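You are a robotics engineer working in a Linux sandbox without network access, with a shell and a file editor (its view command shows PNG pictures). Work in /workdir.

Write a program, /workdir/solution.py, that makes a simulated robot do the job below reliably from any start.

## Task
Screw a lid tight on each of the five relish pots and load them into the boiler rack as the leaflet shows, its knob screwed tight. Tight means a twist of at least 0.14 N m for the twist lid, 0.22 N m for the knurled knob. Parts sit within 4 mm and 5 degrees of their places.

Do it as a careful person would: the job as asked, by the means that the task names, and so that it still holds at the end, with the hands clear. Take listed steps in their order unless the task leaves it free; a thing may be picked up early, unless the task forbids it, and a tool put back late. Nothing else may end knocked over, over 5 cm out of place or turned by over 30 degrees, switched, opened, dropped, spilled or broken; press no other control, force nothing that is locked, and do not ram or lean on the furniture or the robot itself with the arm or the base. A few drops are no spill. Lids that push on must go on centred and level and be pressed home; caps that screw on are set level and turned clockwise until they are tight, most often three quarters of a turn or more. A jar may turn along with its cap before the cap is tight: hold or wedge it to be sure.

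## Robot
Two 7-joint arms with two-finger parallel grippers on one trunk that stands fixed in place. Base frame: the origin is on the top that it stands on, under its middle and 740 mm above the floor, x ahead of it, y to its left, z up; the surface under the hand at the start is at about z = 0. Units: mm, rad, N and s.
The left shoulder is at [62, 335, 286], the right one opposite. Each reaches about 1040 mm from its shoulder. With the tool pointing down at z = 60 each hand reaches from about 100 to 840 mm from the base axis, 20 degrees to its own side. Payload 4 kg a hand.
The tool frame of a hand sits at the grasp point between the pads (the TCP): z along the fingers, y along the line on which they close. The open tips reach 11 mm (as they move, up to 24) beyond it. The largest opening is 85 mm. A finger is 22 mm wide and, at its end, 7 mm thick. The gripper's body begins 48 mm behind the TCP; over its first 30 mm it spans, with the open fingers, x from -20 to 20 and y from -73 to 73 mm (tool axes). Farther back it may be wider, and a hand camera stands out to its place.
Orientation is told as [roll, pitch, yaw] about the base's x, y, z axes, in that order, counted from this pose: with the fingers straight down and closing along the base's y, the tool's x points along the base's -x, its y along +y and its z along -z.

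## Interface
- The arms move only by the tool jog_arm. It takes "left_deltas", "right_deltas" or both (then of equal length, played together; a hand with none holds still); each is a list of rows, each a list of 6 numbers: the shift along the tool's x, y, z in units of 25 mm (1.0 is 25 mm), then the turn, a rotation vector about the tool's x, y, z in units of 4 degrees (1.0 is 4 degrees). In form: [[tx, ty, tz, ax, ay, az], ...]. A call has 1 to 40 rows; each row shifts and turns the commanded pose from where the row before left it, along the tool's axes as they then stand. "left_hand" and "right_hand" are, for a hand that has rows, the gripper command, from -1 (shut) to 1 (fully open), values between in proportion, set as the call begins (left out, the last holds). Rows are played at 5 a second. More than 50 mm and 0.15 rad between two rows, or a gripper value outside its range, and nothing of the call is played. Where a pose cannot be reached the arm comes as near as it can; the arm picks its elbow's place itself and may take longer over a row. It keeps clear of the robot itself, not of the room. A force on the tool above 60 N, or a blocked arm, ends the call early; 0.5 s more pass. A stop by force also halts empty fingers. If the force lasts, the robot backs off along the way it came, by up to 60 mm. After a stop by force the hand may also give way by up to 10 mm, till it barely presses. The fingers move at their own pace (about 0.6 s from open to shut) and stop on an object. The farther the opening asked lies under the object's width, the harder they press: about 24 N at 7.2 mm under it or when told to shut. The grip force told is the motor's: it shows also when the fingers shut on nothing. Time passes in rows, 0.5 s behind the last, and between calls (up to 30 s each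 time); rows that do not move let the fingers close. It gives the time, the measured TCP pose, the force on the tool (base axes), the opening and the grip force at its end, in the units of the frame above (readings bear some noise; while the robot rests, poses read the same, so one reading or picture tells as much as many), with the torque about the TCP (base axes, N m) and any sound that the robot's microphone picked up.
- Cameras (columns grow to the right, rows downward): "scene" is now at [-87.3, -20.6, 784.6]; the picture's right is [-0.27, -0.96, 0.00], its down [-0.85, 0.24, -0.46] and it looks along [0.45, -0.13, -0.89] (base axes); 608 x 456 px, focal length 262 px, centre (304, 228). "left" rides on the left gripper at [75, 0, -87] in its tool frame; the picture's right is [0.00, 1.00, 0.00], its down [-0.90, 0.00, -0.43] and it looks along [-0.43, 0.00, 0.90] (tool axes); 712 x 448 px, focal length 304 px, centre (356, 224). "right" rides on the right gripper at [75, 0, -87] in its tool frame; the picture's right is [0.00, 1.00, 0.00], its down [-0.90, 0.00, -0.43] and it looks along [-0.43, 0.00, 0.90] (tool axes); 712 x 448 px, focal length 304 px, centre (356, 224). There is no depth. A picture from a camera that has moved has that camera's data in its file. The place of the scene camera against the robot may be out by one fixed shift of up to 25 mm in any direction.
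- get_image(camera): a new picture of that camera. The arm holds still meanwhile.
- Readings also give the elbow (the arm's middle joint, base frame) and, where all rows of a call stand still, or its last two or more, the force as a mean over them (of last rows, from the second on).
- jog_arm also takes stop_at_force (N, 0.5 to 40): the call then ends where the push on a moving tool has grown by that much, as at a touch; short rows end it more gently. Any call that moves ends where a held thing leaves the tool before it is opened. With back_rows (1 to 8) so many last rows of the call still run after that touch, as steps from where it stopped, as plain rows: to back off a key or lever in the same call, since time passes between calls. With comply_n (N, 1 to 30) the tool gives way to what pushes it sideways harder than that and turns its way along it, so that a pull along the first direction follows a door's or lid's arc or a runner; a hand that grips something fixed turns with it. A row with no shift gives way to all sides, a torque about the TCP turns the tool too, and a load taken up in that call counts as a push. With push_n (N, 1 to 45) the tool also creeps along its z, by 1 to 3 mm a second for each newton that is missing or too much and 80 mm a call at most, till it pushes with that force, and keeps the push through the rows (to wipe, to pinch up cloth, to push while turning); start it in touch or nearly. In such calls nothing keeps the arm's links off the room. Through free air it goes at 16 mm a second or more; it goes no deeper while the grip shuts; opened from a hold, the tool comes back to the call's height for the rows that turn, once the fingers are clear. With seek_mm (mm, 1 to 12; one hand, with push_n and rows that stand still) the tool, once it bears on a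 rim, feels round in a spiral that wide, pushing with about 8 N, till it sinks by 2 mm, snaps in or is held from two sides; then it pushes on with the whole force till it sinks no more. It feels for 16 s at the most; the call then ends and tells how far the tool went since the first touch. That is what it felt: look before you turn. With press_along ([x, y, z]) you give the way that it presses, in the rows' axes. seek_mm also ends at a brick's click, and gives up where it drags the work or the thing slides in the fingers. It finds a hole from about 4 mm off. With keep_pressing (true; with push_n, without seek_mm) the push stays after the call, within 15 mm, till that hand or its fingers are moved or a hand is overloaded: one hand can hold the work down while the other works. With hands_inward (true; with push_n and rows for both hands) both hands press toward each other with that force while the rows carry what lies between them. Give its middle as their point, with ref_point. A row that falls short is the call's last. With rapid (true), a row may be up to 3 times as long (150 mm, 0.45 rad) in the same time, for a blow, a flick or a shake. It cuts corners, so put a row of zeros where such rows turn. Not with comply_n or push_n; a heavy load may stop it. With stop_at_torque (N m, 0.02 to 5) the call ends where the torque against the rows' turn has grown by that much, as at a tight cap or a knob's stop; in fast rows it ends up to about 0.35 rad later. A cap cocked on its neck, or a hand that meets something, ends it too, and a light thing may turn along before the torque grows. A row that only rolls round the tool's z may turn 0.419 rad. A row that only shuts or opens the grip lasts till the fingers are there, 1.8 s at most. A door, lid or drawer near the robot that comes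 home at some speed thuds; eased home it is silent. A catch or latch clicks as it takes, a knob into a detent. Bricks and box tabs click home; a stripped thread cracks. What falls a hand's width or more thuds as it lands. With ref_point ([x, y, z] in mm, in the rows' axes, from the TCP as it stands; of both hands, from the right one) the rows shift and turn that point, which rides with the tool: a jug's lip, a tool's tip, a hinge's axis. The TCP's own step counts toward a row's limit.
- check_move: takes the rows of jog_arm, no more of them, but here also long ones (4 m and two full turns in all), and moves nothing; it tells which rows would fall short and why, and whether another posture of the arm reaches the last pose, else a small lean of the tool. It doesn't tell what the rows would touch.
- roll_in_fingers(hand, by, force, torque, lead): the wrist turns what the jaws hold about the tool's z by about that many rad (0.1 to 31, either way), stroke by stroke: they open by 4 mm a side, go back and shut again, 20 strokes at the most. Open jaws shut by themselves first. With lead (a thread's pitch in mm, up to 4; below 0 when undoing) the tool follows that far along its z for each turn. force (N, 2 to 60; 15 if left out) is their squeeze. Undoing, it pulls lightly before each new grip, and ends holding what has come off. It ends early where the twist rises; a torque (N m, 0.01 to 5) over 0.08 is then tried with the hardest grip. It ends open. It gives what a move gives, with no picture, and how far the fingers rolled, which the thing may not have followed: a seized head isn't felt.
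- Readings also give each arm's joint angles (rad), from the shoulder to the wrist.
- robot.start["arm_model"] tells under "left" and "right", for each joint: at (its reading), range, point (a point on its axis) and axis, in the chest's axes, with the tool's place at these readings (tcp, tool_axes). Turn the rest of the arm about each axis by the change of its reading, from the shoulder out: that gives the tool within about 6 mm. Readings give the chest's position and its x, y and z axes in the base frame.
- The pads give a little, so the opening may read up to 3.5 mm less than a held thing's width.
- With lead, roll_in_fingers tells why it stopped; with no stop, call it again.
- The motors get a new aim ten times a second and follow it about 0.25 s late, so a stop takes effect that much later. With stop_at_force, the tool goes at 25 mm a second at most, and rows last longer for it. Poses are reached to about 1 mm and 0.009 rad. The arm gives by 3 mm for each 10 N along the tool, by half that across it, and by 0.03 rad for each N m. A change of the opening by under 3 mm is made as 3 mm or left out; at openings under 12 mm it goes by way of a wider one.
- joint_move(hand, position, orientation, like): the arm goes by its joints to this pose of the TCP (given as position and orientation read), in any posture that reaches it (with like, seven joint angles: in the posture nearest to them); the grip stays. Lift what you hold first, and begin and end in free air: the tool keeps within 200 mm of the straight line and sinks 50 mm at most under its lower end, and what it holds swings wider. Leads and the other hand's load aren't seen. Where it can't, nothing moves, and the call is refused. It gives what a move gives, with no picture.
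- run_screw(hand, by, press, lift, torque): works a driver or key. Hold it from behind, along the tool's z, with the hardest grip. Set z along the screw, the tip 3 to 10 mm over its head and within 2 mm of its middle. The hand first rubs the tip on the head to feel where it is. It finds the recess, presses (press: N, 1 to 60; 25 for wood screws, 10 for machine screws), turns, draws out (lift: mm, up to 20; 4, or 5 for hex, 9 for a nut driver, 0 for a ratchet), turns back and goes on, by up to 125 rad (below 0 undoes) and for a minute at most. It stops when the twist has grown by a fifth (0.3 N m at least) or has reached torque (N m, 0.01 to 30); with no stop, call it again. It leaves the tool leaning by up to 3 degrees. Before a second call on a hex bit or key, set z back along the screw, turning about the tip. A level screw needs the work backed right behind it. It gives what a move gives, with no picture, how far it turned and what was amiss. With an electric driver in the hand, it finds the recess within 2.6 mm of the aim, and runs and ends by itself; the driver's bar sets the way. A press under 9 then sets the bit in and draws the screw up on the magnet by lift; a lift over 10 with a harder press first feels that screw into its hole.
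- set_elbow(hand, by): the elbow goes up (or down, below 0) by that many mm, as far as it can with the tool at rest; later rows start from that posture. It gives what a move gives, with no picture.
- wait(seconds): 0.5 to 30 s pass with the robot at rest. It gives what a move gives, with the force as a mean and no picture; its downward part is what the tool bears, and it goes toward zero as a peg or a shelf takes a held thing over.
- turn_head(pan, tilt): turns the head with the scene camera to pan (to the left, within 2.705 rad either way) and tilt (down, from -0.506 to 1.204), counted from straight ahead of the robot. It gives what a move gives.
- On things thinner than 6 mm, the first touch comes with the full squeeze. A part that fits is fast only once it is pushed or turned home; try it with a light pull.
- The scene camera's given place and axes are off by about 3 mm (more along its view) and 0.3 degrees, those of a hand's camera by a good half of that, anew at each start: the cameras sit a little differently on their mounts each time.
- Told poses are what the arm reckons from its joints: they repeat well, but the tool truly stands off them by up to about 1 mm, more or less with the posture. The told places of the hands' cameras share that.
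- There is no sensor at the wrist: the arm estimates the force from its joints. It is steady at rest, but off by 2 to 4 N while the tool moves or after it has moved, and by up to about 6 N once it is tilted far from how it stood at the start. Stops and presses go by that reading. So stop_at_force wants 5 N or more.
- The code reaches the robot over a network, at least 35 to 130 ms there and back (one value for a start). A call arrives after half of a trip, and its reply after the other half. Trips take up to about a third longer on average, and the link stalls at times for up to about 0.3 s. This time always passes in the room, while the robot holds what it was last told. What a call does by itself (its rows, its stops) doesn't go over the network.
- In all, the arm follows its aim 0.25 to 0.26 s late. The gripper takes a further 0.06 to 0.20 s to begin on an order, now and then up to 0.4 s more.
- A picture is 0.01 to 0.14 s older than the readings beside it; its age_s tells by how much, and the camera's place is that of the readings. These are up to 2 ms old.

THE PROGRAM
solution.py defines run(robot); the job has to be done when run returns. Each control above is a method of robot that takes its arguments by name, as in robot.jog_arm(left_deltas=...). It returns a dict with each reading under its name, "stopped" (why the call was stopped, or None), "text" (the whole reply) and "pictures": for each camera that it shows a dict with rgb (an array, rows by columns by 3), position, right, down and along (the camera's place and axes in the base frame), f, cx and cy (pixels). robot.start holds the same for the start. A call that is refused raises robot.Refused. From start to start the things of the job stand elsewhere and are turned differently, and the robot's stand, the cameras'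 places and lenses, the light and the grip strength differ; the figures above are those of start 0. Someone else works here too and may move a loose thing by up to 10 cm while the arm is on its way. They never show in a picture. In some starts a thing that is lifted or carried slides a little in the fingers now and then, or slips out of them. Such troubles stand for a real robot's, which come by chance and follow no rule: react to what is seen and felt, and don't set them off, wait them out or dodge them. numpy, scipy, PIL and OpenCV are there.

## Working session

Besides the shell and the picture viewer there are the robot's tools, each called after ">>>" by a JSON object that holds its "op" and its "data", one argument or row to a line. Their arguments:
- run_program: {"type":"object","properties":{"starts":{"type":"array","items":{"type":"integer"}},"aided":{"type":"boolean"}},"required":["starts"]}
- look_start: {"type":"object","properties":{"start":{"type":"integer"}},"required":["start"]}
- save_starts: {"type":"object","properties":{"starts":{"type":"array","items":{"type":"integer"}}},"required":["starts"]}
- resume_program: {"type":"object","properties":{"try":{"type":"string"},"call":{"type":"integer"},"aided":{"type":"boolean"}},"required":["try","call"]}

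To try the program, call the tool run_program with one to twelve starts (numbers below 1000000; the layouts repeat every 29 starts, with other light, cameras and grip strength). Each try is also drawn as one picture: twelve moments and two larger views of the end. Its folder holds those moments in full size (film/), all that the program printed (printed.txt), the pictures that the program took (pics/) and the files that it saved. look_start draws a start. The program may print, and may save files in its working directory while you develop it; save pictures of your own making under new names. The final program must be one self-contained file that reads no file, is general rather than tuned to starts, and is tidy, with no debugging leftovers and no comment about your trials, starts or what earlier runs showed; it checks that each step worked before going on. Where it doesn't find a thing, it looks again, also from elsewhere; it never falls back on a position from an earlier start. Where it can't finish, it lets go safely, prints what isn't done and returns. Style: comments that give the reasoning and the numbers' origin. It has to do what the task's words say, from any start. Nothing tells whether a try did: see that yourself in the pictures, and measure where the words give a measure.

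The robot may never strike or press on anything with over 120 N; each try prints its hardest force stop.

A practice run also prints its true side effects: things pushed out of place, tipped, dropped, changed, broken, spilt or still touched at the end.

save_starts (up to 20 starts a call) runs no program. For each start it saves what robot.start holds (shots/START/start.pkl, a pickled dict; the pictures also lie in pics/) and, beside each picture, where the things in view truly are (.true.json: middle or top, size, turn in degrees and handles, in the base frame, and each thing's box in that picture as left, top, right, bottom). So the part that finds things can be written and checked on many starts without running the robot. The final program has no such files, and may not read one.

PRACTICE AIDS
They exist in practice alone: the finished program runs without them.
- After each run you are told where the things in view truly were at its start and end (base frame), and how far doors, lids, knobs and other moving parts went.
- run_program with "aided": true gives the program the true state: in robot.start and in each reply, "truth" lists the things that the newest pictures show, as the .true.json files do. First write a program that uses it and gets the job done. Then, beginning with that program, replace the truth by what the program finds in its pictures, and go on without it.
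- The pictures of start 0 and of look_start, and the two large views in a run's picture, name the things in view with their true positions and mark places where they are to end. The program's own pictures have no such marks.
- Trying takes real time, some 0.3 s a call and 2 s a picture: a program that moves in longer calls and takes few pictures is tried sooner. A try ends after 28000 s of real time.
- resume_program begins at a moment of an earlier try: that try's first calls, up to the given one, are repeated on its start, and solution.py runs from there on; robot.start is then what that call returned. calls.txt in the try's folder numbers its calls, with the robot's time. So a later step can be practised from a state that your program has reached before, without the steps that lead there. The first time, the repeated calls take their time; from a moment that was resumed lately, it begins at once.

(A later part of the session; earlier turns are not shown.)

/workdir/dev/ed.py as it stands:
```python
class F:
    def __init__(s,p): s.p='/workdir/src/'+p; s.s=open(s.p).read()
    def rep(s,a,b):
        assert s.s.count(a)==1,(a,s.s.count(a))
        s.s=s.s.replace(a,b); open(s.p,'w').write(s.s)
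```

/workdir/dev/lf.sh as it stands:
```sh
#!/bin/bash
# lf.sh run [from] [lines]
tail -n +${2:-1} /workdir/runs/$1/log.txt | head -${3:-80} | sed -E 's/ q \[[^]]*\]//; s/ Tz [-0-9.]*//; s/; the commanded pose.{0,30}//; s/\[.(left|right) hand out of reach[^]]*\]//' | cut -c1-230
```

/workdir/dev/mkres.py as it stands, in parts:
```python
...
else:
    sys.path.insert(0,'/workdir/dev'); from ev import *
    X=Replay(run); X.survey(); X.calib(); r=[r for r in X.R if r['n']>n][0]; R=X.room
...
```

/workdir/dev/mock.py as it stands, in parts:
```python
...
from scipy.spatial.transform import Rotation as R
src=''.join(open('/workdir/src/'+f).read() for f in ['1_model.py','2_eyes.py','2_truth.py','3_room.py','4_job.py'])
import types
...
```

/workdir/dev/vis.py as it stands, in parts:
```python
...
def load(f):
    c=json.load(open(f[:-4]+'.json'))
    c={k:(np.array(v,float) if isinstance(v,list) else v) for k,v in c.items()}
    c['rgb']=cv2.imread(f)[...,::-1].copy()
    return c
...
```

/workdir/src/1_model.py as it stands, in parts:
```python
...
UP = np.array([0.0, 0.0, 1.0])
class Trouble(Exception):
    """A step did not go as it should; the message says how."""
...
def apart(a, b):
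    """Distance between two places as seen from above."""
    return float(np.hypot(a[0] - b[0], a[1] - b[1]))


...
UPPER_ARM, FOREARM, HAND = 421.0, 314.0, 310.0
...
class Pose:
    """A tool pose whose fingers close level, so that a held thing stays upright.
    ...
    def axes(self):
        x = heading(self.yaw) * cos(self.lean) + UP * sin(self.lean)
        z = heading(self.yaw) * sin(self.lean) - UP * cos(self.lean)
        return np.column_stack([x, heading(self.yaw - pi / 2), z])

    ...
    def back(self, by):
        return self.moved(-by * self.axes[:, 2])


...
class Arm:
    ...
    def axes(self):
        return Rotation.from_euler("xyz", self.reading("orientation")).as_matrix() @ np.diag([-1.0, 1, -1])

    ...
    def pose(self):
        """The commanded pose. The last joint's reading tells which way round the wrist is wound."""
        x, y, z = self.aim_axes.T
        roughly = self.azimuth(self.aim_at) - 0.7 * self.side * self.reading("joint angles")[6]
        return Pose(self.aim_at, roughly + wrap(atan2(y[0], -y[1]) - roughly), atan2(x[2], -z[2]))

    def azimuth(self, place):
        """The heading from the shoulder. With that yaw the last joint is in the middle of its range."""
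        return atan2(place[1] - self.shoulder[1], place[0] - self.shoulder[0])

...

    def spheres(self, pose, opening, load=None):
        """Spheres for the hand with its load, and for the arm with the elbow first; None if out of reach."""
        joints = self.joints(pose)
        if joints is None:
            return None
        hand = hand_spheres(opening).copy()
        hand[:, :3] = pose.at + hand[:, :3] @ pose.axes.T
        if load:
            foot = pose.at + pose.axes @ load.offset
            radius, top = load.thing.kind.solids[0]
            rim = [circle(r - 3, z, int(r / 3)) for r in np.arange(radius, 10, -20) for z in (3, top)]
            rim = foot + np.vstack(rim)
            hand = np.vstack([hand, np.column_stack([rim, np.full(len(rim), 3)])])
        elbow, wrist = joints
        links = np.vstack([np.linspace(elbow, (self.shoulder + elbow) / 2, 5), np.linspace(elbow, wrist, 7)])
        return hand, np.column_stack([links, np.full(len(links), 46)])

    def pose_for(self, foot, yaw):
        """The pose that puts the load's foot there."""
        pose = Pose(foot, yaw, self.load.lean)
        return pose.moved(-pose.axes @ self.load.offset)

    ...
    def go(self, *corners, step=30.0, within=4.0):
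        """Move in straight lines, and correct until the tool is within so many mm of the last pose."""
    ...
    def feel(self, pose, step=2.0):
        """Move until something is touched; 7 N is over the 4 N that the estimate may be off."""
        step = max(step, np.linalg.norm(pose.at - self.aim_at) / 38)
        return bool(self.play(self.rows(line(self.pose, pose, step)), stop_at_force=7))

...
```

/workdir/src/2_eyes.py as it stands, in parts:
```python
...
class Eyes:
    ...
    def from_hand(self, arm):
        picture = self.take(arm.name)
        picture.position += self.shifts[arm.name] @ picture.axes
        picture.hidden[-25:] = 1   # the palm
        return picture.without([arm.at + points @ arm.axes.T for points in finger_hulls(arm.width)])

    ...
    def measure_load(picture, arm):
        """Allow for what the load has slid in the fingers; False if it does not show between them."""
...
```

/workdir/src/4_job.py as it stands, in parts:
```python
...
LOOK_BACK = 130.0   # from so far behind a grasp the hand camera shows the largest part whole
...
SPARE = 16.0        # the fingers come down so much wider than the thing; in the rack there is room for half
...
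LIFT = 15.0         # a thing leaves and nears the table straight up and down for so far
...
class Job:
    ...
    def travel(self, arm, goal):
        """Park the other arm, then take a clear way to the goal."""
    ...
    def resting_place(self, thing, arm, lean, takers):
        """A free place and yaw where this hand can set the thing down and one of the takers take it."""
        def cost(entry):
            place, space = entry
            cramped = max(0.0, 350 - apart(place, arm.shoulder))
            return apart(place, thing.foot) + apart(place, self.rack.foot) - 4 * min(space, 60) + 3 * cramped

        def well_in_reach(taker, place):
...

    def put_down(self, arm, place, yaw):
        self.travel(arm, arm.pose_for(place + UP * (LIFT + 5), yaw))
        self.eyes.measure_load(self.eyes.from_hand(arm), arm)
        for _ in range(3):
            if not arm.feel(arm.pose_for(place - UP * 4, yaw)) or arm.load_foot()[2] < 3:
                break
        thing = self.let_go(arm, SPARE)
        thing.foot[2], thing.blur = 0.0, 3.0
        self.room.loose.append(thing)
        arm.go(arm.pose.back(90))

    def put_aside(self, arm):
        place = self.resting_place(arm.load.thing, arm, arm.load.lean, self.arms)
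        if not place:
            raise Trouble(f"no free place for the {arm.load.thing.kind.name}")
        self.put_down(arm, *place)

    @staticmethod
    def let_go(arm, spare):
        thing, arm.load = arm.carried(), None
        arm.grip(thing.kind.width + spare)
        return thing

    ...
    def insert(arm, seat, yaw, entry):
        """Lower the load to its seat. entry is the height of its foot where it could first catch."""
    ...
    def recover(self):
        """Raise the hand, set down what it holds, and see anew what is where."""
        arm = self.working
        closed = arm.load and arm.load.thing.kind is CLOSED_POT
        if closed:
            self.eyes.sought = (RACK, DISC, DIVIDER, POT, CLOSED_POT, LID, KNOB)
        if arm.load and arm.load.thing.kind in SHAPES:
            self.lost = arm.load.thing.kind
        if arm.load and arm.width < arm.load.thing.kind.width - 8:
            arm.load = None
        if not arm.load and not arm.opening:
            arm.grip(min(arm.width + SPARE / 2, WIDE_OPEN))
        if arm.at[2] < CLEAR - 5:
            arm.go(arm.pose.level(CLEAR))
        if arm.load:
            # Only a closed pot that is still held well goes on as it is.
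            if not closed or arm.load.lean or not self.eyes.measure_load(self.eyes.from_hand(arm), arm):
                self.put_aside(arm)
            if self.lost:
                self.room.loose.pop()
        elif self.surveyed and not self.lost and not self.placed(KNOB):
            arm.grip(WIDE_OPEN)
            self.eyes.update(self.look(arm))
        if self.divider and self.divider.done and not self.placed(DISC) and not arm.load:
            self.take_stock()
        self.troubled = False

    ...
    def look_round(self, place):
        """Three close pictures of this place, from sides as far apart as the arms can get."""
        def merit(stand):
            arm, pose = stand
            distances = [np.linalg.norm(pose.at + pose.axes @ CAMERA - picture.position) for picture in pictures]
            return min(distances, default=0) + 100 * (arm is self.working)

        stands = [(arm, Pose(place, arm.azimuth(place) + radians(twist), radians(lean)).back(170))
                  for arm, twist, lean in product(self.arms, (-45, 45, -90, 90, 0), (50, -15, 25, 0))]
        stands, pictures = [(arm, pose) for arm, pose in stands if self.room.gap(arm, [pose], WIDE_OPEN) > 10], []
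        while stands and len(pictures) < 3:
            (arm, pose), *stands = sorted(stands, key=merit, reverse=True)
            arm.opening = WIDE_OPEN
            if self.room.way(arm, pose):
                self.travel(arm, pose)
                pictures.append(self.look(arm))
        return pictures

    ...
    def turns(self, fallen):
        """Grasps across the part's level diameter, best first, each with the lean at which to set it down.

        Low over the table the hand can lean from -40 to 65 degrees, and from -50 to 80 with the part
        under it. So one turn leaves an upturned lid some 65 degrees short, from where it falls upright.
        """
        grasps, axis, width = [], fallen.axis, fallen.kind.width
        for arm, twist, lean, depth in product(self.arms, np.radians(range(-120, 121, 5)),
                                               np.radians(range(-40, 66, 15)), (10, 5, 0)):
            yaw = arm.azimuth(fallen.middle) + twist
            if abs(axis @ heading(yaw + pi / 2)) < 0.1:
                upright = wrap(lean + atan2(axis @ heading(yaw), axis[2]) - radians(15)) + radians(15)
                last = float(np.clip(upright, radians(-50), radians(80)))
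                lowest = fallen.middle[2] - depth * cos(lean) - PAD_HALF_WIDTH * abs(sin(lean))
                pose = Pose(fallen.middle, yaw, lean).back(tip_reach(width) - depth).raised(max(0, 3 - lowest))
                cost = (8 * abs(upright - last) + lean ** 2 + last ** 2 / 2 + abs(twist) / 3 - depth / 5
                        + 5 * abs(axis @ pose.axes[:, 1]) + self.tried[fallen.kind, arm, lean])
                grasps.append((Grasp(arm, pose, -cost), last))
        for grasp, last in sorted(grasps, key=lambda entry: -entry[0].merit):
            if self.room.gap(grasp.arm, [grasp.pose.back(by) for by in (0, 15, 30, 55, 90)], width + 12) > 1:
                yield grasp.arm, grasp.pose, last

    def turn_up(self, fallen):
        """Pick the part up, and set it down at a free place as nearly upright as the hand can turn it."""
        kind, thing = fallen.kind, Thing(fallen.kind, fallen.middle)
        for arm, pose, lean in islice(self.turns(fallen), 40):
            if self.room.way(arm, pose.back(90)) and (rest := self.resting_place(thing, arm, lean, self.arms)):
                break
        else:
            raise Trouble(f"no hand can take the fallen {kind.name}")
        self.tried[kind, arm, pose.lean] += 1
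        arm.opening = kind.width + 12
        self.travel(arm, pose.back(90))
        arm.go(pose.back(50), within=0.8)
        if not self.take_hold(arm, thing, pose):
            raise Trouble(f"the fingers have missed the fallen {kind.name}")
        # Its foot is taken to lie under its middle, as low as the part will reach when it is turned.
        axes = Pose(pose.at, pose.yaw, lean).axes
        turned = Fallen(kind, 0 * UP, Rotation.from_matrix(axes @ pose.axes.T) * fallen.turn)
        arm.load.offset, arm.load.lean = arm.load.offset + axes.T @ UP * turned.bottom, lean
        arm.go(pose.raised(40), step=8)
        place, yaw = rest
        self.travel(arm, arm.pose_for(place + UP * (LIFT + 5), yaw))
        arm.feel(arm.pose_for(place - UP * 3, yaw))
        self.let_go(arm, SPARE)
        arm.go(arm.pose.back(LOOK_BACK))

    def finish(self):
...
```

```bash
cd /workdir && cat > /tmp/e4.py <<'E'
import sys; sys.path.insert(0,'/workdir/dev')
from ed import F
m=F('1_model.py')
m.rep('''    def spheres(self, pose, opening, load=None):
''','''    def cramp(self, pose):
        """By how much the wrist is too near the shoulder for the elbow to stay up of itself."""
        return max(0.0, 350 - apart(pose.back(HAND).at, self.shoulder))

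    def spheres(self, pose, opening, load=None):
''')
j=F('4_job.py')
j.rep('''            cramped = max(0.0, 350 - apart(place, arm.shoulder))
            return apart(place, thing.foot) + apart(place, self.rack.foot) - 4 * min(space, 60) + 3 * cramped
''','''            cramp = arm.cramp(Pose(place, arm.azimuth(place), max(lean, 0.0)))
            return apart(place, thing.foot) + apart(place, self.rack.foot) - 4 * min(space, 60) + 3 * cramp
''')
j.rep('''    def put_down(self, arm, place, yaw):
        self.travel(arm, arm.pose_for(place + UP * (LIFT + 5), yaw))
        self.eyes.measure_load(self.eyes.from_hand(arm), arm)
''','''    def put_down(self, arm, place, yaw, upright=True):
        self.travel(arm, arm.pose_for(place + UP * (LIFT + 5), yaw))
        if upright:
            self.eyes.measure_load(self.eyes.from_hand(arm), arm)
''')
j.rep('''        thing.foot[2], thing.blur = 0.0, 3.0
        self.room.loose.append(thing)
        arm.go(arm.pose.back(90))

    def put_aside(self, arm):
        place = self.resting_place(arm.load.thing, arm, arm.load.lean, self.arms)
        if not place:
            raise Trouble(f"no free place for the {arm.load.thing.kind.name}")
        self.put_down(arm, *place)
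''','''        thing.foot[2], thing.blur = 0.0, 3.0
        if not self.lost:
            self.room.loose.append(thing)
        arm.go(arm.pose.back(90))

    def put_aside(self, arm):
        place = self.resting_place(arm.load.thing, arm, arm.load.lean, self.arms)
        if not place:
            raise Trouble(f"no free place for the {arm.load.thing.kind.name}")
        self.put_down(arm, *place)
''')
j.rep('''    def put_down(self, arm, place, yaw, upright=True):
        self.travel(arm, arm.pose_for(place + UP * (LIFT + 5), yaw))
        if upright:
''','''    def put_down(self, arm, place, yaw):
        """Set the load on the table. A part that may not be upright stays lost until it is examined."""
        self.travel(arm, arm.pose_for(place + UP * (LIFT + 5), yaw))
        if not self.lost:
''')
j.rep('''                self.put_aside(arm)
            if self.lost:
                self.room.loose.pop()
''','''                self.put_aside(arm)
''')
j.rep('''        place, yaw = rest
        self.travel(arm, arm.pose_for(place + UP * (LIFT + 5), yaw))
        arm.feel(arm.pose_for(place - UP * 3, yaw))
        self.let_go(arm, SPARE)
        arm.go(arm.pose.back(LOOK_BACK))
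''','''        self.put_down(arm, *rest)
''')
j.rep("return min(distances, default=0) + 100 * (arm is self.working)","return min(distances, default=0) + 100 * (arm is self.working) - 2 * arm.cramp(pose)")
j.rep("(-45, 45, -90, 90, 0), (50, -15, 25, 0))]","(0, -45, 45, -90, 90), (-15, 0, 25, 45))]")
j.rep('''                cost = (8 * abs(upright - last) + lean ** 2 + last ** 2 / 2 + abs(twist) / 3 - depth / 5
                        + 5 * abs(axis @ pose.axes[:, 1]) + self.tried[fallen.kind, arm, lean])
''','''                cost = (8 * abs(upright - last) + 5 * abs(axis @ pose.axes[:, 1]) + lean ** 2 + last ** 2 / 2
                        + abs(twist) / 3 - depth / 5 + arm.cramp(pose) / 100 + self.tried[fallen.kind, arm, lean])
''')
E
python /tmp/e4.py && python dev/mkres.py 028_start141 608 140; grep -n '=====' runs/026_start121/log.txt | awk '$0~/call 4[5-7]/'; ls runs/026_start121
```

```text
516:===== setting the lids call 452 real 1722 cpu 46
529:===== clearing up call 464 real 1773 cpu 47
542:===== setting the lids call 470 real 1786 cpu 47
calls.txt
film
film.png
log.txt
pics
pics.jsonl
printed.txt
solution.py
states.jsonl
```

>>> {"op": "resume_program", "data": {
  "try": "028_start141",
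  "call": 608,
  "aided": true
}}

```text
start 141: the program ran to its end; ended at 1356 s after 186 calls; force stops 0; side effects: none; picture: runs/032_start141/film.png
truly, at the start (base frame, mm): boiler rack middle [462.0, -61.0, 52.0], turned 3.0 degrees; ring divider middle [934.0, -44.0, 26.0], turned 31.0 degrees; relish pot middle [282.0, -245.0, 34.0], turned -92.0 degrees; relish pot middle [147.0, -17.0, 34.0], turned -89.0 degrees; relish pot middle [-8.0, -151.0, 34.0], turned -164.0 degrees; relish pot middle [251.0, 29.0, 34.0], turned 0.0 degrees; relish pot middle [294.0, -111.0, 34.0], turned 147.0 degrees; clamp disc middle [102.0, 190.0, 9.0], turned -7.0 degrees; twist lid middle [649.0, -70.0, 6.0], turned -35.0 degrees; twist lid middle [611.0, 118.0, 6.0], turned 57.0 degrees; twist lid middle [428.0, 113.0, 6.0], turned 121.0 degrees; twist lid middle [713.0, -219.0, 6.0], turned 153.0 degrees; twist lid middle [485.0, -281.0, 6.0], turned 43.0 degrees; knurled knob middle [772.0, 68.0, 17.0], turned -124.0 degrees; leaflet middle [502.0, 273.0, 133.0], turned 1.0 degrees
truly, at the end (base frame, mm): boiler rack middle [462.0, -60.0, 52.0], turned 3.0 degrees; ring divider middle [467.0, -60.0, 30.0], turned 77.0 degrees; relish pot middle [409.0, -80.0, 38.0], turned -71.0 degrees; relish pot middle [466.0, -115.0, 38.0], turned -6.0 degrees; relish pot middle [516.0, -73.0, 38.0], turned -59.0 degrees; relish pot middle [425.0, -17.0, 38.0], turned -59.0 degrees; relish pot middle [491.0, -12.0, 38.0], turned 176.0 degrees; clamp disc middle [463.0, -59.0, 84.0], turned 22.0 degrees; twist lid middle [425.0, -17.0, 69.0], turned 116.0 degrees; twist lid middle [466.0, -115.0, 69.0], turned -72.0 degrees; twist lid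 middle [491.0, -12.0, 69.0], turned 50.0 degrees; twist lid middle [516.0, -73.0, 69.0], turned 136.0 degrees; twist lid middle [409.0, -80.0, 69.0], turned -31.0 degrees; knurled knob middle [462.0, -60.0, 110.0], turned -52.0 degrees; leaflet middle [502.0, 273.0, 133.0], turned 1.0 degrees
retrieving a part: the left arm stopped in row 5 (left hand): the held thing left the tool; the commanded pose is now the measured one
The rack is loaded.
```

```bash
cd /workdir && dev/lf.sh 032_start141 1 150 | grep -v PIC
```

```text
===== clearing up call 0 real 0 cpu 2
1 1004.8 l  recover/grip dz0 a0 {'left_hand': -0.81} [665.8, 73.3, 176.8] F [1.8, -0.4, 2.1] w 8.0 0.0   
2 1006.0 l  recover/go dz-8 a0  [665.9, 73.5, 185.1] F [1.9, -0.9, 1.6] w 8.0 0.0   
===== retrieving a part call 2 real 2 cpu 2
3 1007.6 l  retrieve/find_fallen/grip dz0 a0 {'left_hand': 1.0} [665.9, 73.5, 184.8] F [2.0, -0.9, 1.6] w 84.7 0.1   
6 1010.3 l  _fallen/look_round/travel/take_way dz24 a-8  [711.6, 160.2, 164.5] F [2.1, -1.3, 1.9] w 84.7 0.1   
9 1013.2 l  _fallen/look_round/travel/take_way dz9 a-27  [688.0, 102.7, 140.2] F [0.4, 1.6, 3.4] w 84.7 0.0   
10 1015.4 l set_e k_round/travel/take_way/lift_elbow dz0 a0 {'by': 300} [688.0, 103.0, 139.9] F [0.7, 0.7, 2.3] w 84.7 0.0   
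11 1017.0 l  _fallen/look_round/travel/take_way dz-4 a-9  [678.4, 81.0, 130.2] F [-0.3, 0.5, 2.1] w 84.7 0.1   
12 1018.6 l set_e k_round/travel/take_way/lift_elbow dz0 a0 {'by': 300} [678.6, 81.2, 130.4] F [0.0, -0.6, 2.3] w 84.7 0.0   
15 1021.4 l  _fallen/look_round/travel/take_way dz3 a-0  [719.5, 104.7, 163.9] F [0.7, -0.4, 2.1] w 84.7 0.1   
    FALLEN knob True at [782.0, 142.0, 10.0] [0.83, 0.87, 0.9] middle [780.6, 140.0, 10.2] tilt 173 way 23 bottom 3.1 cpu 2 [([781.0, 138.0, 17.0], 180)]
18 1027.4 l  retrieve/turn_up/travel/take_way dz-44 a32 {'left_hand': 0.13} [680.6, 117.7, 198.1] F [1.3, -0.8, 2.8] w 48.1 0.0   
19 1028.5 l set_e turn_up/travel/take_way/lift_elbow dz0 a0 {'by': 300} [680.5, 117.6, 196.8] F [1.9, -0.5, 2.9] w 48.1 0.1   
20 1030.7 l  retrieve/turn_up/travel/take_way dz-18 a35  [665.3, 122.0, 210.1] F [0.4, 1.0, 1.7] w 48.1 0.1   
21 1032.3 l set_e turn_up/travel/take_way/lift_elbow dz0 a0 {'by': 300} [665.3, 122.0, 210.3] F [0.6, 0.7, 1.2] w 48.1 0.1   
22 1034.5 l  retrieve/turn_up/travel/take_way dz0 a35  [664.3, 118.6, 209.9] F [0.5, -0.2, 2.5] w 48.1 0.1   
23 1036.7 l  retrieve/turn_up/travel/take_way dz-1 a33  [663.4, 115.4, 210.2] F [0.0, -0.1, 2.6] w 48.1 0.1   
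24 1038.9 l  retrieve/turn_up/travel/take_way dz84 a9  [735.2, 88.1, 117.1] F [1.2, 0.9, 3.0] w 48.1 0.0   
25 1040.2 l  retrieve/turn_up/travel/take_way dz17 a0  [742.9, 85.7, 96.2] F [0.9, 0.6, 3.4] w 48.1 0.0   
26 1041.6 l  retrieve/turn_up/go dz40 a0  [757.4, 106.2, 66.0] F [0.3, 0.6, 2.5] w 48.1 0.0   
27 1045.2 l  retrieve/turn_up/take_hold/feel dz50 a0 {'stop_at_force': 7} [776.1, 133.2, 28.1] F [0.0, 0.4, 3.4] w 48.1 0.0   K(781,138,0 y-2 t180)
28 1047.1 l  retrieve/turn_up/take_hold/grip dz0 a0 {'left_hand': -1.0} [776.0, 133.1, 28.3] F [-0.3, 0.5, 3.4] w 35.1 30.4   K(780,139,0 y-1 t180)
29 1049.0 l  retrieve/turn_up/go dz-30 a0  [775.5, 132.4, 67.8] F [0.8, 0.3, 2.7] w 35.1 31.1   K(780,138,39 y-1 t179)
31 1051.3 l  e/turn_up/put_down/travel/take_way dz-111 a-3  [734.1, 144.2, 175.5] F [0.8, 0.1, 4.3] w 0.0 23.2 STOP stopped in row 5 (left hand): the held thing left the toolrd: thud'] 
>>> retrieving a part: the left arm stopped in row 5 (left hand): the held thing left the tool
===== clearing up call 31 real 77 cpu 7
32 1052.5 l  recover/grip dz0 a0 {'left_hand': -0.81} [734.0, 144.3, 176.3] F [0.8, 0.7, 4.6] w 8.0 0.1   
33 1053.7 l  recover/go dz-7 a0  [733.9, 144.5, 184.4] F [1.1, 0.8, 3.8] w 8.0 0.0   
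===== retrieving a part call 33 real 81 cpu 7
34 1055.3 l  retrieve/find_fallen/grip dz0 a0 {'left_hand': 1.0} [734.0, 144.6, 185.1] F [0.9, 0.5, 3.7] w 85.1 0.0   
37 1058.4 l  _fallen/look_round/travel/take_way dz-24 a-15  [684.4, 160.4, 202.5] F [0.5, 0.1, 4.1] w 85.1 0.1   
38 1060.6 l  _fallen/look_round/travel/take_way dz15 a-35  [698.8, 160.5, 187.9] F [0.2, -0.4, 2.4] w 85.1 0.0   
39 1062.8 l  _fallen/look_round/travel/take_way dz16 a-37  [713.8, 162.0, 172.1] F [0.0, -0.2, 2.9] w 85.1 0.1   
40 1064.6 l  _fallen/look_round/travel/take_way dz9 a-17  [721.3, 161.7, 164.4] F [1.0, 0.2, 1.7] w 85.1 0.0   
43 1067.5 l  _fallen/look_round/travel/take_way dz9 a-27  [697.2, 105.1, 140.0] F [0.0, 1.1, 1.9] w 85.1 0.0   
44 1069.9 l set_e k_round/travel/take_way/lift_elbow dz0 a0 {'by': 300} [697.2, 105.5, 139.8] F [-0.4, 0.8, 1.6] w 85.1 0.0   
45 1071.5 l  _fallen/look_round/travel/take_way dz-4 a-10  [686.7, 82.1, 130.0] F [1.7, 0.5, 2.4] w 85.1 0.1   
46 1072.8 l set_e k_round/travel/take_way/lift_elbow dz0 a0 {'by': 300} [686.8, 82.1, 130.2] F [1.7, -0.1, 2.2] w 85.1 0.1   
49 1075.7 l  _fallen/look_round/travel/take_way dz4 a-0  [728.7, 107.4, 164.4] F [0.0, -0.7, 3.2] w 85.1 0.0   
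50 1077.0 l set_e k_round/travel/take_way/lift_elbow dz0 a0 {'by': 300} [728.8, 107.4, 164.7] F [-0.3, -0.1, 2.9] w 85.1 0.0   
    FALLEN knob True at [791.0, 144.0, 10.0] [0.81, 0.86, 0.87] middle [781.7, 141.8, 19.2] tilt 62 way 170 bottom -3.0 cpu 1 [([789.0, 139.0, 17.0], 74)]
53 1081.5 l  retrieve/turn_up/travel/take_way dz16 a31 {'left_hand': 0.13} [743.4, 141.5, 157.6] F [1.1, -0.2, 2.0] w 48.1 0.1   
54 1082.8 l set_e turn_up/travel/take_way/lift_elbow dz0 a0 {'by': 300} [743.5, 141.3, 156.7] F [0.6, 0.0, 1.9] w 48.1 0.1   
55 1084.4 l  retrieve/turn_up/travel/take_way dz40 a6  [747.0, 147.0, 115.3] F [2.2, 0.2, 1.8] w 48.1 0.0   
56 1085.8 l  retrieve/turn_up/go dz40 a0  [760.6, 145.4, 78.5] F [0.8, -0.7, 2.9] w 48.1 0.1   
57 1089.4 l  retrieve/turn_up/take_hold/feel dz50 a0 {'stop_at_force': 7} [777.0, 142.4, 32.0] F [-0.8, -0.5, 2.2] w 48.1 0.1   K(789,139,-8 y130 t74)
58 1091.3 l  retrieve/turn_up/take_hold/grip dz0 a0 {'left_hand': -1.0} [777.1, 142.3, 32.3] F [-0.7, -0.6, 2.5] w 35.1 30.8   K(789,140,-8 y132 t75)
59 1093.4 l  retrieve/turn_up/go dz-37 a0  [777.1, 142.4, 71.5] F [0.3, -1.0, 0.8] w 35.1 30.4   K(789,140,31 y132 t75)
61 1095.9 l  e/turn_up/put_down/travel/take_way dz-96 a-10  [721.7, 134.5, 155.2] F [1.2, 0.1, 2.5] w 35.1 30.6   
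62 1098.1 l  e/turn_up/put_down/travel/take_way dz-10 a-30  [647.6, 87.2, 165.3] F [1.1, 0.3, 1.8] w 35.1 30.3   
63 1100.3 l  e/turn_up/put_down/travel/take_way dz25 a-26  [570.2, 54.2, 175.7] F [2.7, -1.7, 1.5] w 35.1 30.6   
64 1101.6 l set_e ut_down/travel/take_way/lift_elbow dz0 a0 {'by': 300} [570.4, 53.8, 175.2] F [2.6, -1.1, 1.6] w 35.1 30.7   
65 1103.6 l  e/turn_up/put_down/travel/take_way dz89 a-0  [612.0, 30.6, 55.3] F [0.3, -0.2, 2.8] w 35.1 30.7   K(608,23,17 y-131 t13)
66 1106.9 l  retrieve/turn_up/put_down/feel dz18 a0 {'stop_at_force': 7} [612.6, 30.8, 36.8] F [0.7, -1.9, 2.8] w 35.1 30.6 STOP stopped in row 12 (left hand): the force on the tool changed by as much as was asked
67 1108.3 l  rieve/turn_up/put_down/let_go/grip dz0 a0 {'left_hand': 0.22} [612.6, 30.8, 36.7] F [0.8, -1.9, 2.1] w 52.1 0.1   K(614,28,0 y-130 t0)
68 1110.0 l  retrieve/turn_up/put_down/go dz-90 a0  [641.4, 83.2, 103.7] F [1.0, -0.9, 0.7] w 52.1 0.2   
69 1111.5 l  retrieve/find_fallen/grip dz0 a0 {'left_hand': 1.0} [641.4, 83.2, 103.5] F [0.9, -0.9, 0.8] w 85.1 0.0   
72 1114.4 l  _fallen/look_round/travel/take_way dz-80 a10  [597.3, 91.0, 223.7] F [0.2, -0.4, 1.3] w 85.1 0.0   
73 1116.6 l  _fallen/look_round/travel/take_way dz10 a34  [595.4, 60.1, 222.3] F [0.6, 0.2, 0.8] w 85.1 0.0   
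74 1118.8 l  _fallen/look_round/travel/take_way dz2 a38  [593.3, 27.2, 220.7] F [0.3, 0.6, 1.1] w 85.1 0.1   
75 1120.2 l  _fallen/look_round/travel/take_way dz40 a0  [607.6, 19.0, 179.7] F [0.1, -0.5, 3.2] w 85.1 0.1   
78 1123.1 l  _fallen/look_round/travel/take_way dz17 a-24  [543.0, 1.3, 152.2] F [0.7, 0.2, 1.9] w 85.1 0.0   
79 1124.0 l set_e k_round/travel/take_way/lift_elbow dz0 a0 {'by': 300} [543.0, 1.3, 152.1] F [0.8, 0.3, 1.9] w 85.1 0.0   
80 1126.1 l  _fallen/look_round/travel/take_way dz-9 a-17  [492.0, -12.8, 130.0] F [0.5, 1.2, 2.2] w 85.1 0.1   P(490,-12,4 y175 t0) L(490,-12,63 y50 t0)
81 1129.1 l set_e k_round/travel/take_way/lift_elbow dz0 a0 {'by': 300} [491.8, -13.0, 130.4] F [1.1, 0.9, 2.8] w 85.1 0.1   P(490,-12,4 y175 t0) L(490,-12,63 y50 t0)
84 1132.0 l  _fallen/look_round/travel/take_way dz22 a-17  [554.2, 19.4, 151.3] F [0.8, 0.4, 2.3] w 85.1 0.0   
85 1134.2 l  _fallen/look_round/travel/take_way dz-17 a-24  [629.0, 57.9, 174.6] F [1.4, -0.9, 2.3] w 85.1 0.1   
86 1135.7 l set_e k_round/travel/take_way/lift_elbow dz0 a0 {'by': 300} [629.2, 57.9, 174.3] F [1.5, -1.0, 1.6] w 85.1 0.2   
87 1136.9 l  _fallen/look_round/travel/take_way dz0 a0  [629.2, 57.7, 174.3] F [1.4, -1.0, 1.6] w 85.1 0.0   
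    FALLEN knob True at [608.0, 19.0, 10.0] [0.9, 0.84, 0.62] middle [613.2, 30.3, 22.5] tilt 3 way -84 bottom -3.1 cpu 3 [([614.0, 28.0, 17.0], 0)]
===== setting the knob call 88 real 246 cpu 15
90 1142.5 l  et_knob/fetch/pick/travel/take_way dz5 a31  [623.3, 47.9, 171.7] F [1.0, 0.7, 2.3] w 85.1 0.1   
91 1144.7 l  et_knob/fetch/pick/travel/take_way dz4 a38  [616.3, 35.6, 169.6] F [1.1, 0.7, 1.2] w 85.1 0.1   
92 1146.5 l  et_knob/fetch/pick/travel/take_way dz2 a19  [612.8, 30.5, 168.0] F [1.2, -1.0, 2.5] w 85.1 0.0   
    MEAS knob True like 2.07 moved [0.0, 0.0] err [-0.2, 2.2, 0.0] yaw -130.0 tilt 0.0
94 1148.6 l  set_knob/fetch/pick/go dz98 a-0 {'left_hand': 0.22} [613.9, 30.0, 69.7] F [0.3, -0.3, 2.4] w 52.1 0.0   K(614,28,0 y-130 t0)
    MEAS knob True like 1.92 moved [0.1, -0.2] err [-0.1, 2.0, 0.0] yaw -130.0 tilt 0.0
96 1151.3 l  set_knob/fetch/pick/take_hold/feel dz32 a-0 {'stop_at_force': 7} [614.1, 30.6, 37.6] F [0.2, -1.1, 4.1] w 52.1 0.1   K(614,28,0 y-130 t0)
97 1152.8 l  set_knob/fetch/pick/take_hold/grip dz0 a0 {'left_hand': -1.0} [614.1, 30.5, 37.6] F [-0.1, -1.1, 4.3] w 35.1 31.4   K(615,30,0 y-130 t0)
98 1154.3 l  set_knob/fetch/pick/go dz-15 a-0  [613.9, 30.1, 52.2] F [0.4, -0.8, 0.8] w 35.1 30.9   K(614,30,14 y-130 t1)
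100 1156.8 l  set_knob/bring/travel/take_way dz-122 a-7  [564.5, 44.1, 174.2] F [0.5, -0.6, 3.0] w 35.1 30.9   
101 1159.0 l  set_knob/bring/travel/take_way dz-10 a-41  [520.7, -6.8, 184.1] F [0.7, 0.7, 1.7] w 35.1 31.3   
102 1161.3 l  set_knob/bring/travel/take_way dz-9 a-42  [470.5, -50.0, 193.8] F [1.4, 0.0, 2.1] w 35.1 30.7   
103 1162.7 l  set_knob/bring/travel/take_way dz-1 a-7  [462.6, -57.1, 195.4] F [1.2, 0.4, 1.6] w 35.1 31.1   
    LOAD knob True slid [0.0, 0.0, 0.0] err [-0.5, -1.5, 0.8] yaw -33.0 tilt 0.0
    RACK True [0.29, 0.29] moved [-0.6, -0.2] err [-0.6, 2.0, 0.0] yaw 3.0 tilt 0.0
105 1164.5 l  set_knob/insert/go dz48 a0  [462.1, -57.5, 147.6] F [1.5, -0.7, 2.0] w 35.1 30.5   
106 1166.6 l  set_knob/insert/feel dz12 a-0 {'stop_at_force': 7} [461.6, -56.9, 140.8] F [1.2, -0.9, 3.3] w 35.1 31.4 STOP stopped in row 7 (left hand): the force on the tool changed by as much as was asked467,-60,4 y77 t0) D(462,
107 1173.5 l  set_knob/insert/press dz0 a0 {'push_n': 8, 'seek_mm': 3} [462.1, -60.1, 138.5] F [0.3, 0.4, 3.4] w 35.1 30.9 STOP stopped in row 5 (left hand): it sank and bears again, or is held from two sidest since the first touc
108 1174.5 l  set_knob/insert/feel dz3 a0 {'stop_at_force': 7} [462.1, -60.1, 138.4] F [-0.3, 0.9, 7.4] w 35.1 30.1   R(462,-60,0 y3 t0) V(467,-60,4 y77 t0) D(462,-60,75 y22 t0) K(462,-60,101 y-33 t0)
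109 1176.1 l  set_knob/press dz0 a0 {'push_n': 5} [462.1, -60.1, 138.4] F [0.7, 0.0, 4.9] w 35.1 31.4   R(462,-60,0 y3 t0) V(467,-60,4 y77 t0) D(462,-60,75 y22 t0) K(462,-60,101 y-33 t0)
110 1182.6 l  set_knob/spin dz0 a225 {'push_n': 5} [462.4, -59.8, 137.8] F [0.1, 2.7, 5.1] w 35.1 31.4   R(462,-60,0 y3 t0) V(467,-61,4 y77 t0) D(462,-60,75 y22 t0) K(462,-60,100 y102 t0)
111 1183.4 l  set_knob/ease dz-2 a0  [462.4, -59.8, 137.8] F [1.1, 0.6, 0.9] w 35.1 30.7   R(462,-60,0 y3 t0) V(467,-61,4 y77 t0) D(462,-60,75 y22 t0) K(462,-60,100 y102 t0)
112 1184.7 l  set_knob/feel dz-7 a-0 {'stop_at_force': 7} [462.4, -59.8, 137.8] F [0.3, 1.6, 1.0] w 35.1 30.6 STOP stopped in row 4 (left hand): the force on the tool changed by as much as was asked467,-61,4 y77 t0) D(462,-60,75 y
113 1185.9 l  set_knob/let_go/grip dz0 a0 {'left_hand': 0.13} [462.4, -59.9, 137.9] F [0.4, 0.6, 2.4] w 48.1 0.1   R(462,-60,0 y3 t0) V(467,-61,4 y77 t0) D(462,-60,75 y22 t0) K(462,-60,100 y102 t0)
===== tightening the knob call 113 real 348 cpu 17
114 1189.7 l  tighten_knob/spin dz0 a-225  [461.4, -60.7, 138.4] F [1.6, 0.5, 0.8] w 48.1 0.0   R(462,-60,0 y3 t0) V(467,-61,4 y77 t0) D(462,-60,75 y22 t0) K(462,-60,100 y102 t0)
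115 1191.9 l set_e tighten_knob/lift_elbow dz0 a0 {'by': 300} [462.1, -59.9, 137.8] F [1.3, 0.5, 1.6] w 48.1 0.0   R(462,-60,0 y3 t0) V(467,-61,4 y77 t0) D(462,-60,75 y22 t0) K(462,-60,100 y102 t0)
116 1193.3 l  tighten_knob/go dz-0 a0  [461.9, -59.8, 137.6] F [1.2, 0.4, 1.6] w 48.1 0.1   R(462,-60,0 y3 t0) V(467,-61,4 y77 t0) D(462,-60,75 y22 t0) K(462,-60,100 y102 t0)
117 1194.7 l  tighten_knob/grip dz0 a0 {'left_hand': -1.0} [462.4, -59.4, 138.3] F [0.4, 1.2, 2.2] w 35.1 31.4   R(462,-60,0 y3 t0) V(467,-61,4 y77 t0) D(462,-60,75 y22 t0) K(462,-60,100 y102 t0)
118 1199.9 l  tighten_knob/spin dz0 a225 {'stop_at_torque': 0.3} [461.8, -59.8, 137.2] F [-2.4, -0.8, 2.0] w 35.1 30.2   R(462,-60,0 y3 t0) V(467,-61,4 y77 t0) D(463,-60,75 y22 t0) K(462,-60,99 y-123 t0)
119 1201.3 l  tighten_knob/grip dz0 a0 {'left_hand': 0.13} [462.7, -59.9, 138.2] F [0.2, -0.9, 1.6] w 48.1 0.0   R(462,-60,0 y3 t0) V(467,-61,4 y77 t0) D(463,-60,75 y22 t0) K(462,-60,99 y-124 t0)
120 1205.1 l  tighten_knob/spin dz0 a-225  [462.6, -60.4, 138.1] F [1.7, -0.5, 2.4] w 48.1 0.0   R(462,-60,0 y3 t0) V(467,-61,4 y77 t0) D(463,-60,75 y22 t0) K(462,-60,99 y-124 t0)
121 1207.4 l set_e tighten_knob/lift_elbow dz0 a0 {'by': 300} [462.7, -60.0, 137.9] F [0.9, -0.1, 2.6] w 48.1 0.0   R(462,-60,0 y3 t0) V(467,-61,4 y77 t0) D(463,-60,75 y22 t0) K(462,-60,99 y-124 t0)
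122 1208.8 l  tighten_knob/go dz1 a-0  [462.9, -58.9, 137.0] F [1.0, -0.2, 2.9] w 48.1 0.1   R(462,-60,0 y3 t0) V(467,-61,4 y77 t0) D(463,-60,75 y22 t0) K(462,-60,99 y-124 t0)
123 1210.5 l  tighten_knob/grip dz0 a0 {'left_hand': -1.0} [462.6, -58.8, 137.2] F [0.6, 2.1, 3.3] w 35.1 30.6   R(462,-60,0 y3 t0) V(467,-61,4 y77 t0) D(463,-60,75 y22 t0) K(462,-60,99 y-124 t0)
124 1212.2 l  tighten_knob/spin dz0 a225 {'stop_at_torque': 0.3} [462.9, -59.1, 137.1] F [0.1, 0.9, 2.6] w 35.1 30.4 STOP stopped in row 4 (left hand): the torque grew by the amount asked2,-60,0 y3 t0) V(467,-61,4 y77 t0) D(463,-6
125 1213.6 l  tighten_knob/spin dz0 a5  [463.0, -59.2, 137.1] F [0.7, -0.4, 2.2] w 35.1 30.5   R(462,-60,0 y3 t0) V(467,-61,4 y77 t0) D(463,-60,75 y22 t0) K(462,-60,99 y-155 t0)
126 1215.0 l  tighten_knob/grip dz0 a0 {'left_hand': 0.13} [463.0, -59.2, 137.1] F [1.0, -0.2, 2.2] w 48.1 0.0   R(462,-60,0 y3 t0) V(467,-61,4 y77 t0) D(463,-60,75 y22 t0) K(462,-60,99 y-155 t0)
127 1216.4 l  tighten_knob/go dz0 a0  [463.0, -59.2, 137.1] F [0.9, -0.3, 2.1] w 48.1 0.1   R(462,-60,0 y3 t0) V(467,-61,4 y77 t0) D(463,-60,75 y22 t0) K(462,-60,99 y-155 t0)
128 1217.8 l  tighten_knob/grip dz0 a0 {'left_hand': -1.0} [463.0, -59.2, 137.2] F [0.9, -0.3, 2.3] w 35.1 31.0   R(462,-60,0 y3 t0) V(467,-61,4 y77 t0) D(463,-60,75 y22 t0) K(462,-60,99 y-155 t0)
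129 1222.4 l  tighten_knob/spin dz0 a194 {'stop_at_torque': 0.3} [461.3, -60.2, 136.5] F [-3.0, -3.6, 2.3] w 35.1 30.7   R(462,-60,0 y3 t0) V(467,-61,4 y77 t0) D(463,-60,75 y22 t0) K(462,-60,98 y11 t0)
130 1224.0 l  tighten_knob/grip dz0 a0 {'left_hand': 0.13} [461.3, -60.1, 136.5] F [0.0, -1.2, 2.0] w 48.1 0.1   R(462,-60,0 y3 t0) V(467,-61,4 y77 t0) D(463,-60,75 y22 t0) K(462,-60,98 y11 t0)
131 1227.8 l  tighten_knob/spin dz0 a-225  [462.6, -60.0, 138.2] F [0.6, -0.7, 1.5] w 48.1 0.1   R(462,-60,0 y3 t0) V(467,-61,4 y77 t0) D(463,-60,75 y22 t0) K(462,-60,98 y11 t0)
132 1230.4 l set_e tighten_knob/lift_elbow dz0 a0 {'by': 300} [462.9, -60.0, 137.5] F [-0.2, -0.3, 2.8] w 48.1 0.1   R(462,-60,0 y3 t0) V(467,-61,4 y77 t0) D(463,-60,75 y22 t0) K(462,-60,98 y11 t0)
133 1231.8 l  tighten_knob/go dz1 a-0  [462.8, -58.6, 136.4] F [0.0, -0.5, 3.1] w 48.1 0.1   R(462,-60,0 y3 t0) V(467,-61,4 y77 t0) D(463,-60,75 y22 t0) K(462,-60,98 y11 t0)
134 1233.5 l  tighten_knob/grip dz0 a0 {'left_hand': -1.0} [462.4, -58.6, 136.9] F [-0.1, 0.0, 5.4] w 35.1 30.5   R(462,-60,0 y3 t0) V(467,-61,4 y77 t0) D(463,-60,75 y22 t0) K(462,-60,98 y11 t0)
135 1239.1 l  tighten_knob/spin dz0 a225 {'stop_at_torque': 0.3} [461.0, -60.3, 135.8] F [-2.6, -0.7, 3.3] w 35.1 30.7   R(462,-60,0 y3 t0) V(467,-60,4 y77 t0) D(463,-60,75 y22 t0) K(462,-60,98 y146 t0)
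136 1240.7 l  tighten_knob/grip dz0 a0 {'left_hand': 0.13} [461.0, -60.2, 135.7] F [1.3, 0.0, 2.1] w 48.1 0.0   R(462,-60,0 y3 t0) V(467,-60,4 y77 t0) D(463,-60,75 y22 t0) K(462,-60,98 y146 t0)
137 1244.6 l  tighten_knob/spin dz0 a-225  [462.3, -60.0, 136.1] F [1.1, -0.4, 3.5] w 48.1 0.1   R(462,-60,0 y3 t0) V(467,-60,4 y77 t0) D(463,-60,75 y22 t0) K(462,-60,98 y146 t0)
138 1247.2 l set_e tighten_knob/lift_elbow dz0 a0 {'by': 300} [462.5, -59.5, 136.4] F [0.7, -0.7, 2.2] w 48.1 0.0   R(462,-60,0 y3 t0) V(467,-60,4 y77 t0) D(463,-60,75 y22 t0) K(462,-60,98 y146 t0)
139 1248.6 l  tighten_knob/go dz1 a0  [462.9, -59.1, 135.4] F [1.1, -0.6, 2.3] w 48.1 0.1   R(462,-60,0 y3 t0) V(467,-60,4 y77 t0) D(463,-60,75 y22 t0) K(462,-60,98 y146 t0)
140 1250.0 l  tighten_knob/grip dz0 a0 {'left_hand': -1.0} [462.5, -58.9, 135.5] F [-1.3, 0.1, 2.8] w 35.1 30.7   R(462,-60,0 y3 t0) V(467,-60,4 y77 t0) D(463,-60,75 y22 t0) K(462,-60,98 y146 t0)
141 1255.2 l  tighten_knob/spin dz0 a225 {'stop_at_torque': 0.3} [461.6, -60.0, 134.6] F [-2.6, -2.0, 1.8] w 35.1 30.9   R(462,-60,0 y3 t0) V(467,-60,4 y77 t0) D(463,-60,75 y22 t0) K(462,-60,97 y-79 t0)
142 1256.8 l  tighten_knob/grip dz0 a0 {'left_hand': 0.13} [461.6, -59.9, 134.5] F [0.8, 0.1, 1.6] w 48.1 0.0   R(462,-60,0 y3 t0) V(467,-60,4 y77 t0) D(463,-60,75 y22 t0) K(462,-60,97 y-79 t0)
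143 1260.7 l  tighten_knob/spin dz0 a-225  [462.7, -59.3, 134.7] F [0.1, 0.7, 1.6] w 48.1 0.0   R(462,-60,0 y3 t0) V(467,-60,4 y77 t0) D(463,-60,75 y22 t0) K(462,-60,97 y-79 t0)
144 1262.9 l set_e tighten_knob/lift_elbow dz0 a0 {'by': 300} [462.8, -59.8, 135.2] F [0.3, 1.1, 1.2] w 48.1 0.1   R(462,-60,0 y3 t0) V(467,-60,4 y77 t0) D(463,-60,75 y22 t0) K(462,-60,97 y-79 t0)
145 1264.3 l  tighten_knob/go dz0 a0  [462.7, -59.6, 134.9] F [0.4, 1.1, 1.1] w 48.1 0.1   R(462,-60,0 y3 t0) V(467,-60,4 y77 t0) D(463,-60,75 y22 t0) K(462,-60,97 y-79 t0)
146 1266.0 l  tighten_knob/grip dz0 a0 {'left_hand': -1.0} [462.4, -59.5, 135.0] F [-1.9, 1.8, 1.6] w 35.1 30.3   R(462,-60,0 y3 t0) V(467,-60,4 y77 t0) D(463,-60,75 y22 t0) K(462,-60,97 y-79 t0)
147 1271.6 l  tighten_knob/spin dz0 a225 {'stop_at_torque': 0.3} [461.9, -59.6, 134.4] F [-2.1, -1.9, 2.9] w 35.1 30.2   R(462,-60,0 y3 t0) V(467,-60,4 y77 t0) D(463,-60,75 y22 t0) K(462,-60,96 y55 t0)
148 1272.8 l  tighten_knob/grip dz0 a0 {'left_hand': 0.13} [463.2, -58.9, 134.5] F [0.0, 0.0, 2.8] w 48.1 0.1   R(462,-60,0 y3 t0) V(467,-60,4 y77 t0) D(463,-60,75 y22 t0) K(462,-60,96 y55 t0)
149 1276.6 l  tighten_knob/spin dz0 a-225  [463.0, -59.5, 135.4] F [1.1, -0.9, 3.5] w 48.1 0.0   R(462,-60,0 y3 t0) V(467,-60,4 y77 t0) D(463,-60,75 y22 t0) K(462,-60,96 y55 t0)
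150 1279.4 l set_e tighten_knob/lift_elbow dz0 a0 {'by': 300} [462.5, -59.6, 135.4] F [1.0, 1.2, 1.8] w 48.1 0.0   R(462,-60,0 y3 t0) V(467,-60,4 y77 t0) D(463,-60,75 y22 t0) K(462,-60,96 y55 t0)
151 1280.8 l  tighten_knob/go dz1 a-0  [463.1, -59.3, 132.9] F [1.1, 0.8, 2.8] w 48.1 0.1   R(462,-60,0 y3 t0) V(467,-60,4 y77 t0) D(463,-60,75 y22 t0) K(462,-60,96 y55 t0)
```

```bash
cd /workdir && ls && wc -l src/* && cat mk.sh && ls runs | tail -20
```

```text
dev
lay.py
mk.sh
pics
runs
shots
solution.py
src
src_030
start0
v
   424 src/1_model.py
   501 src/2_eyes.py
    50 src/2_truth.py
   144 src/3_room.py
   881 src/4_job.py
   113 src/9_dev.py
  2113 total
#!/bin/bash
# mk.sh truth|dev|final
cd /workdir
case $1 in
 truth) cat src/1_model.py src/2_eyes.py src/2_truth.py src/3_room.py src/4_job.py src/9_dev.py > solution.py;;
 dev) cat src/1_model.py src/2_eyes.py src/3_room.py src/4_job.py src/9_dev.py > solution.py;;
 final) cat src/1_model.py src/2_eyes.py src/3_room.py src/4_job.py > solution.py;;
esac
python -c "import solution"
028_start137
028_start138
028_start139
028_start140
028_start141
028_start142
028_start144
028_start149
029_start117
029_start119
029_start122
029_start125
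029_start136
029_start144
030_start122
030_start136
030_start144
030_start151
031_start138
032_start141
```

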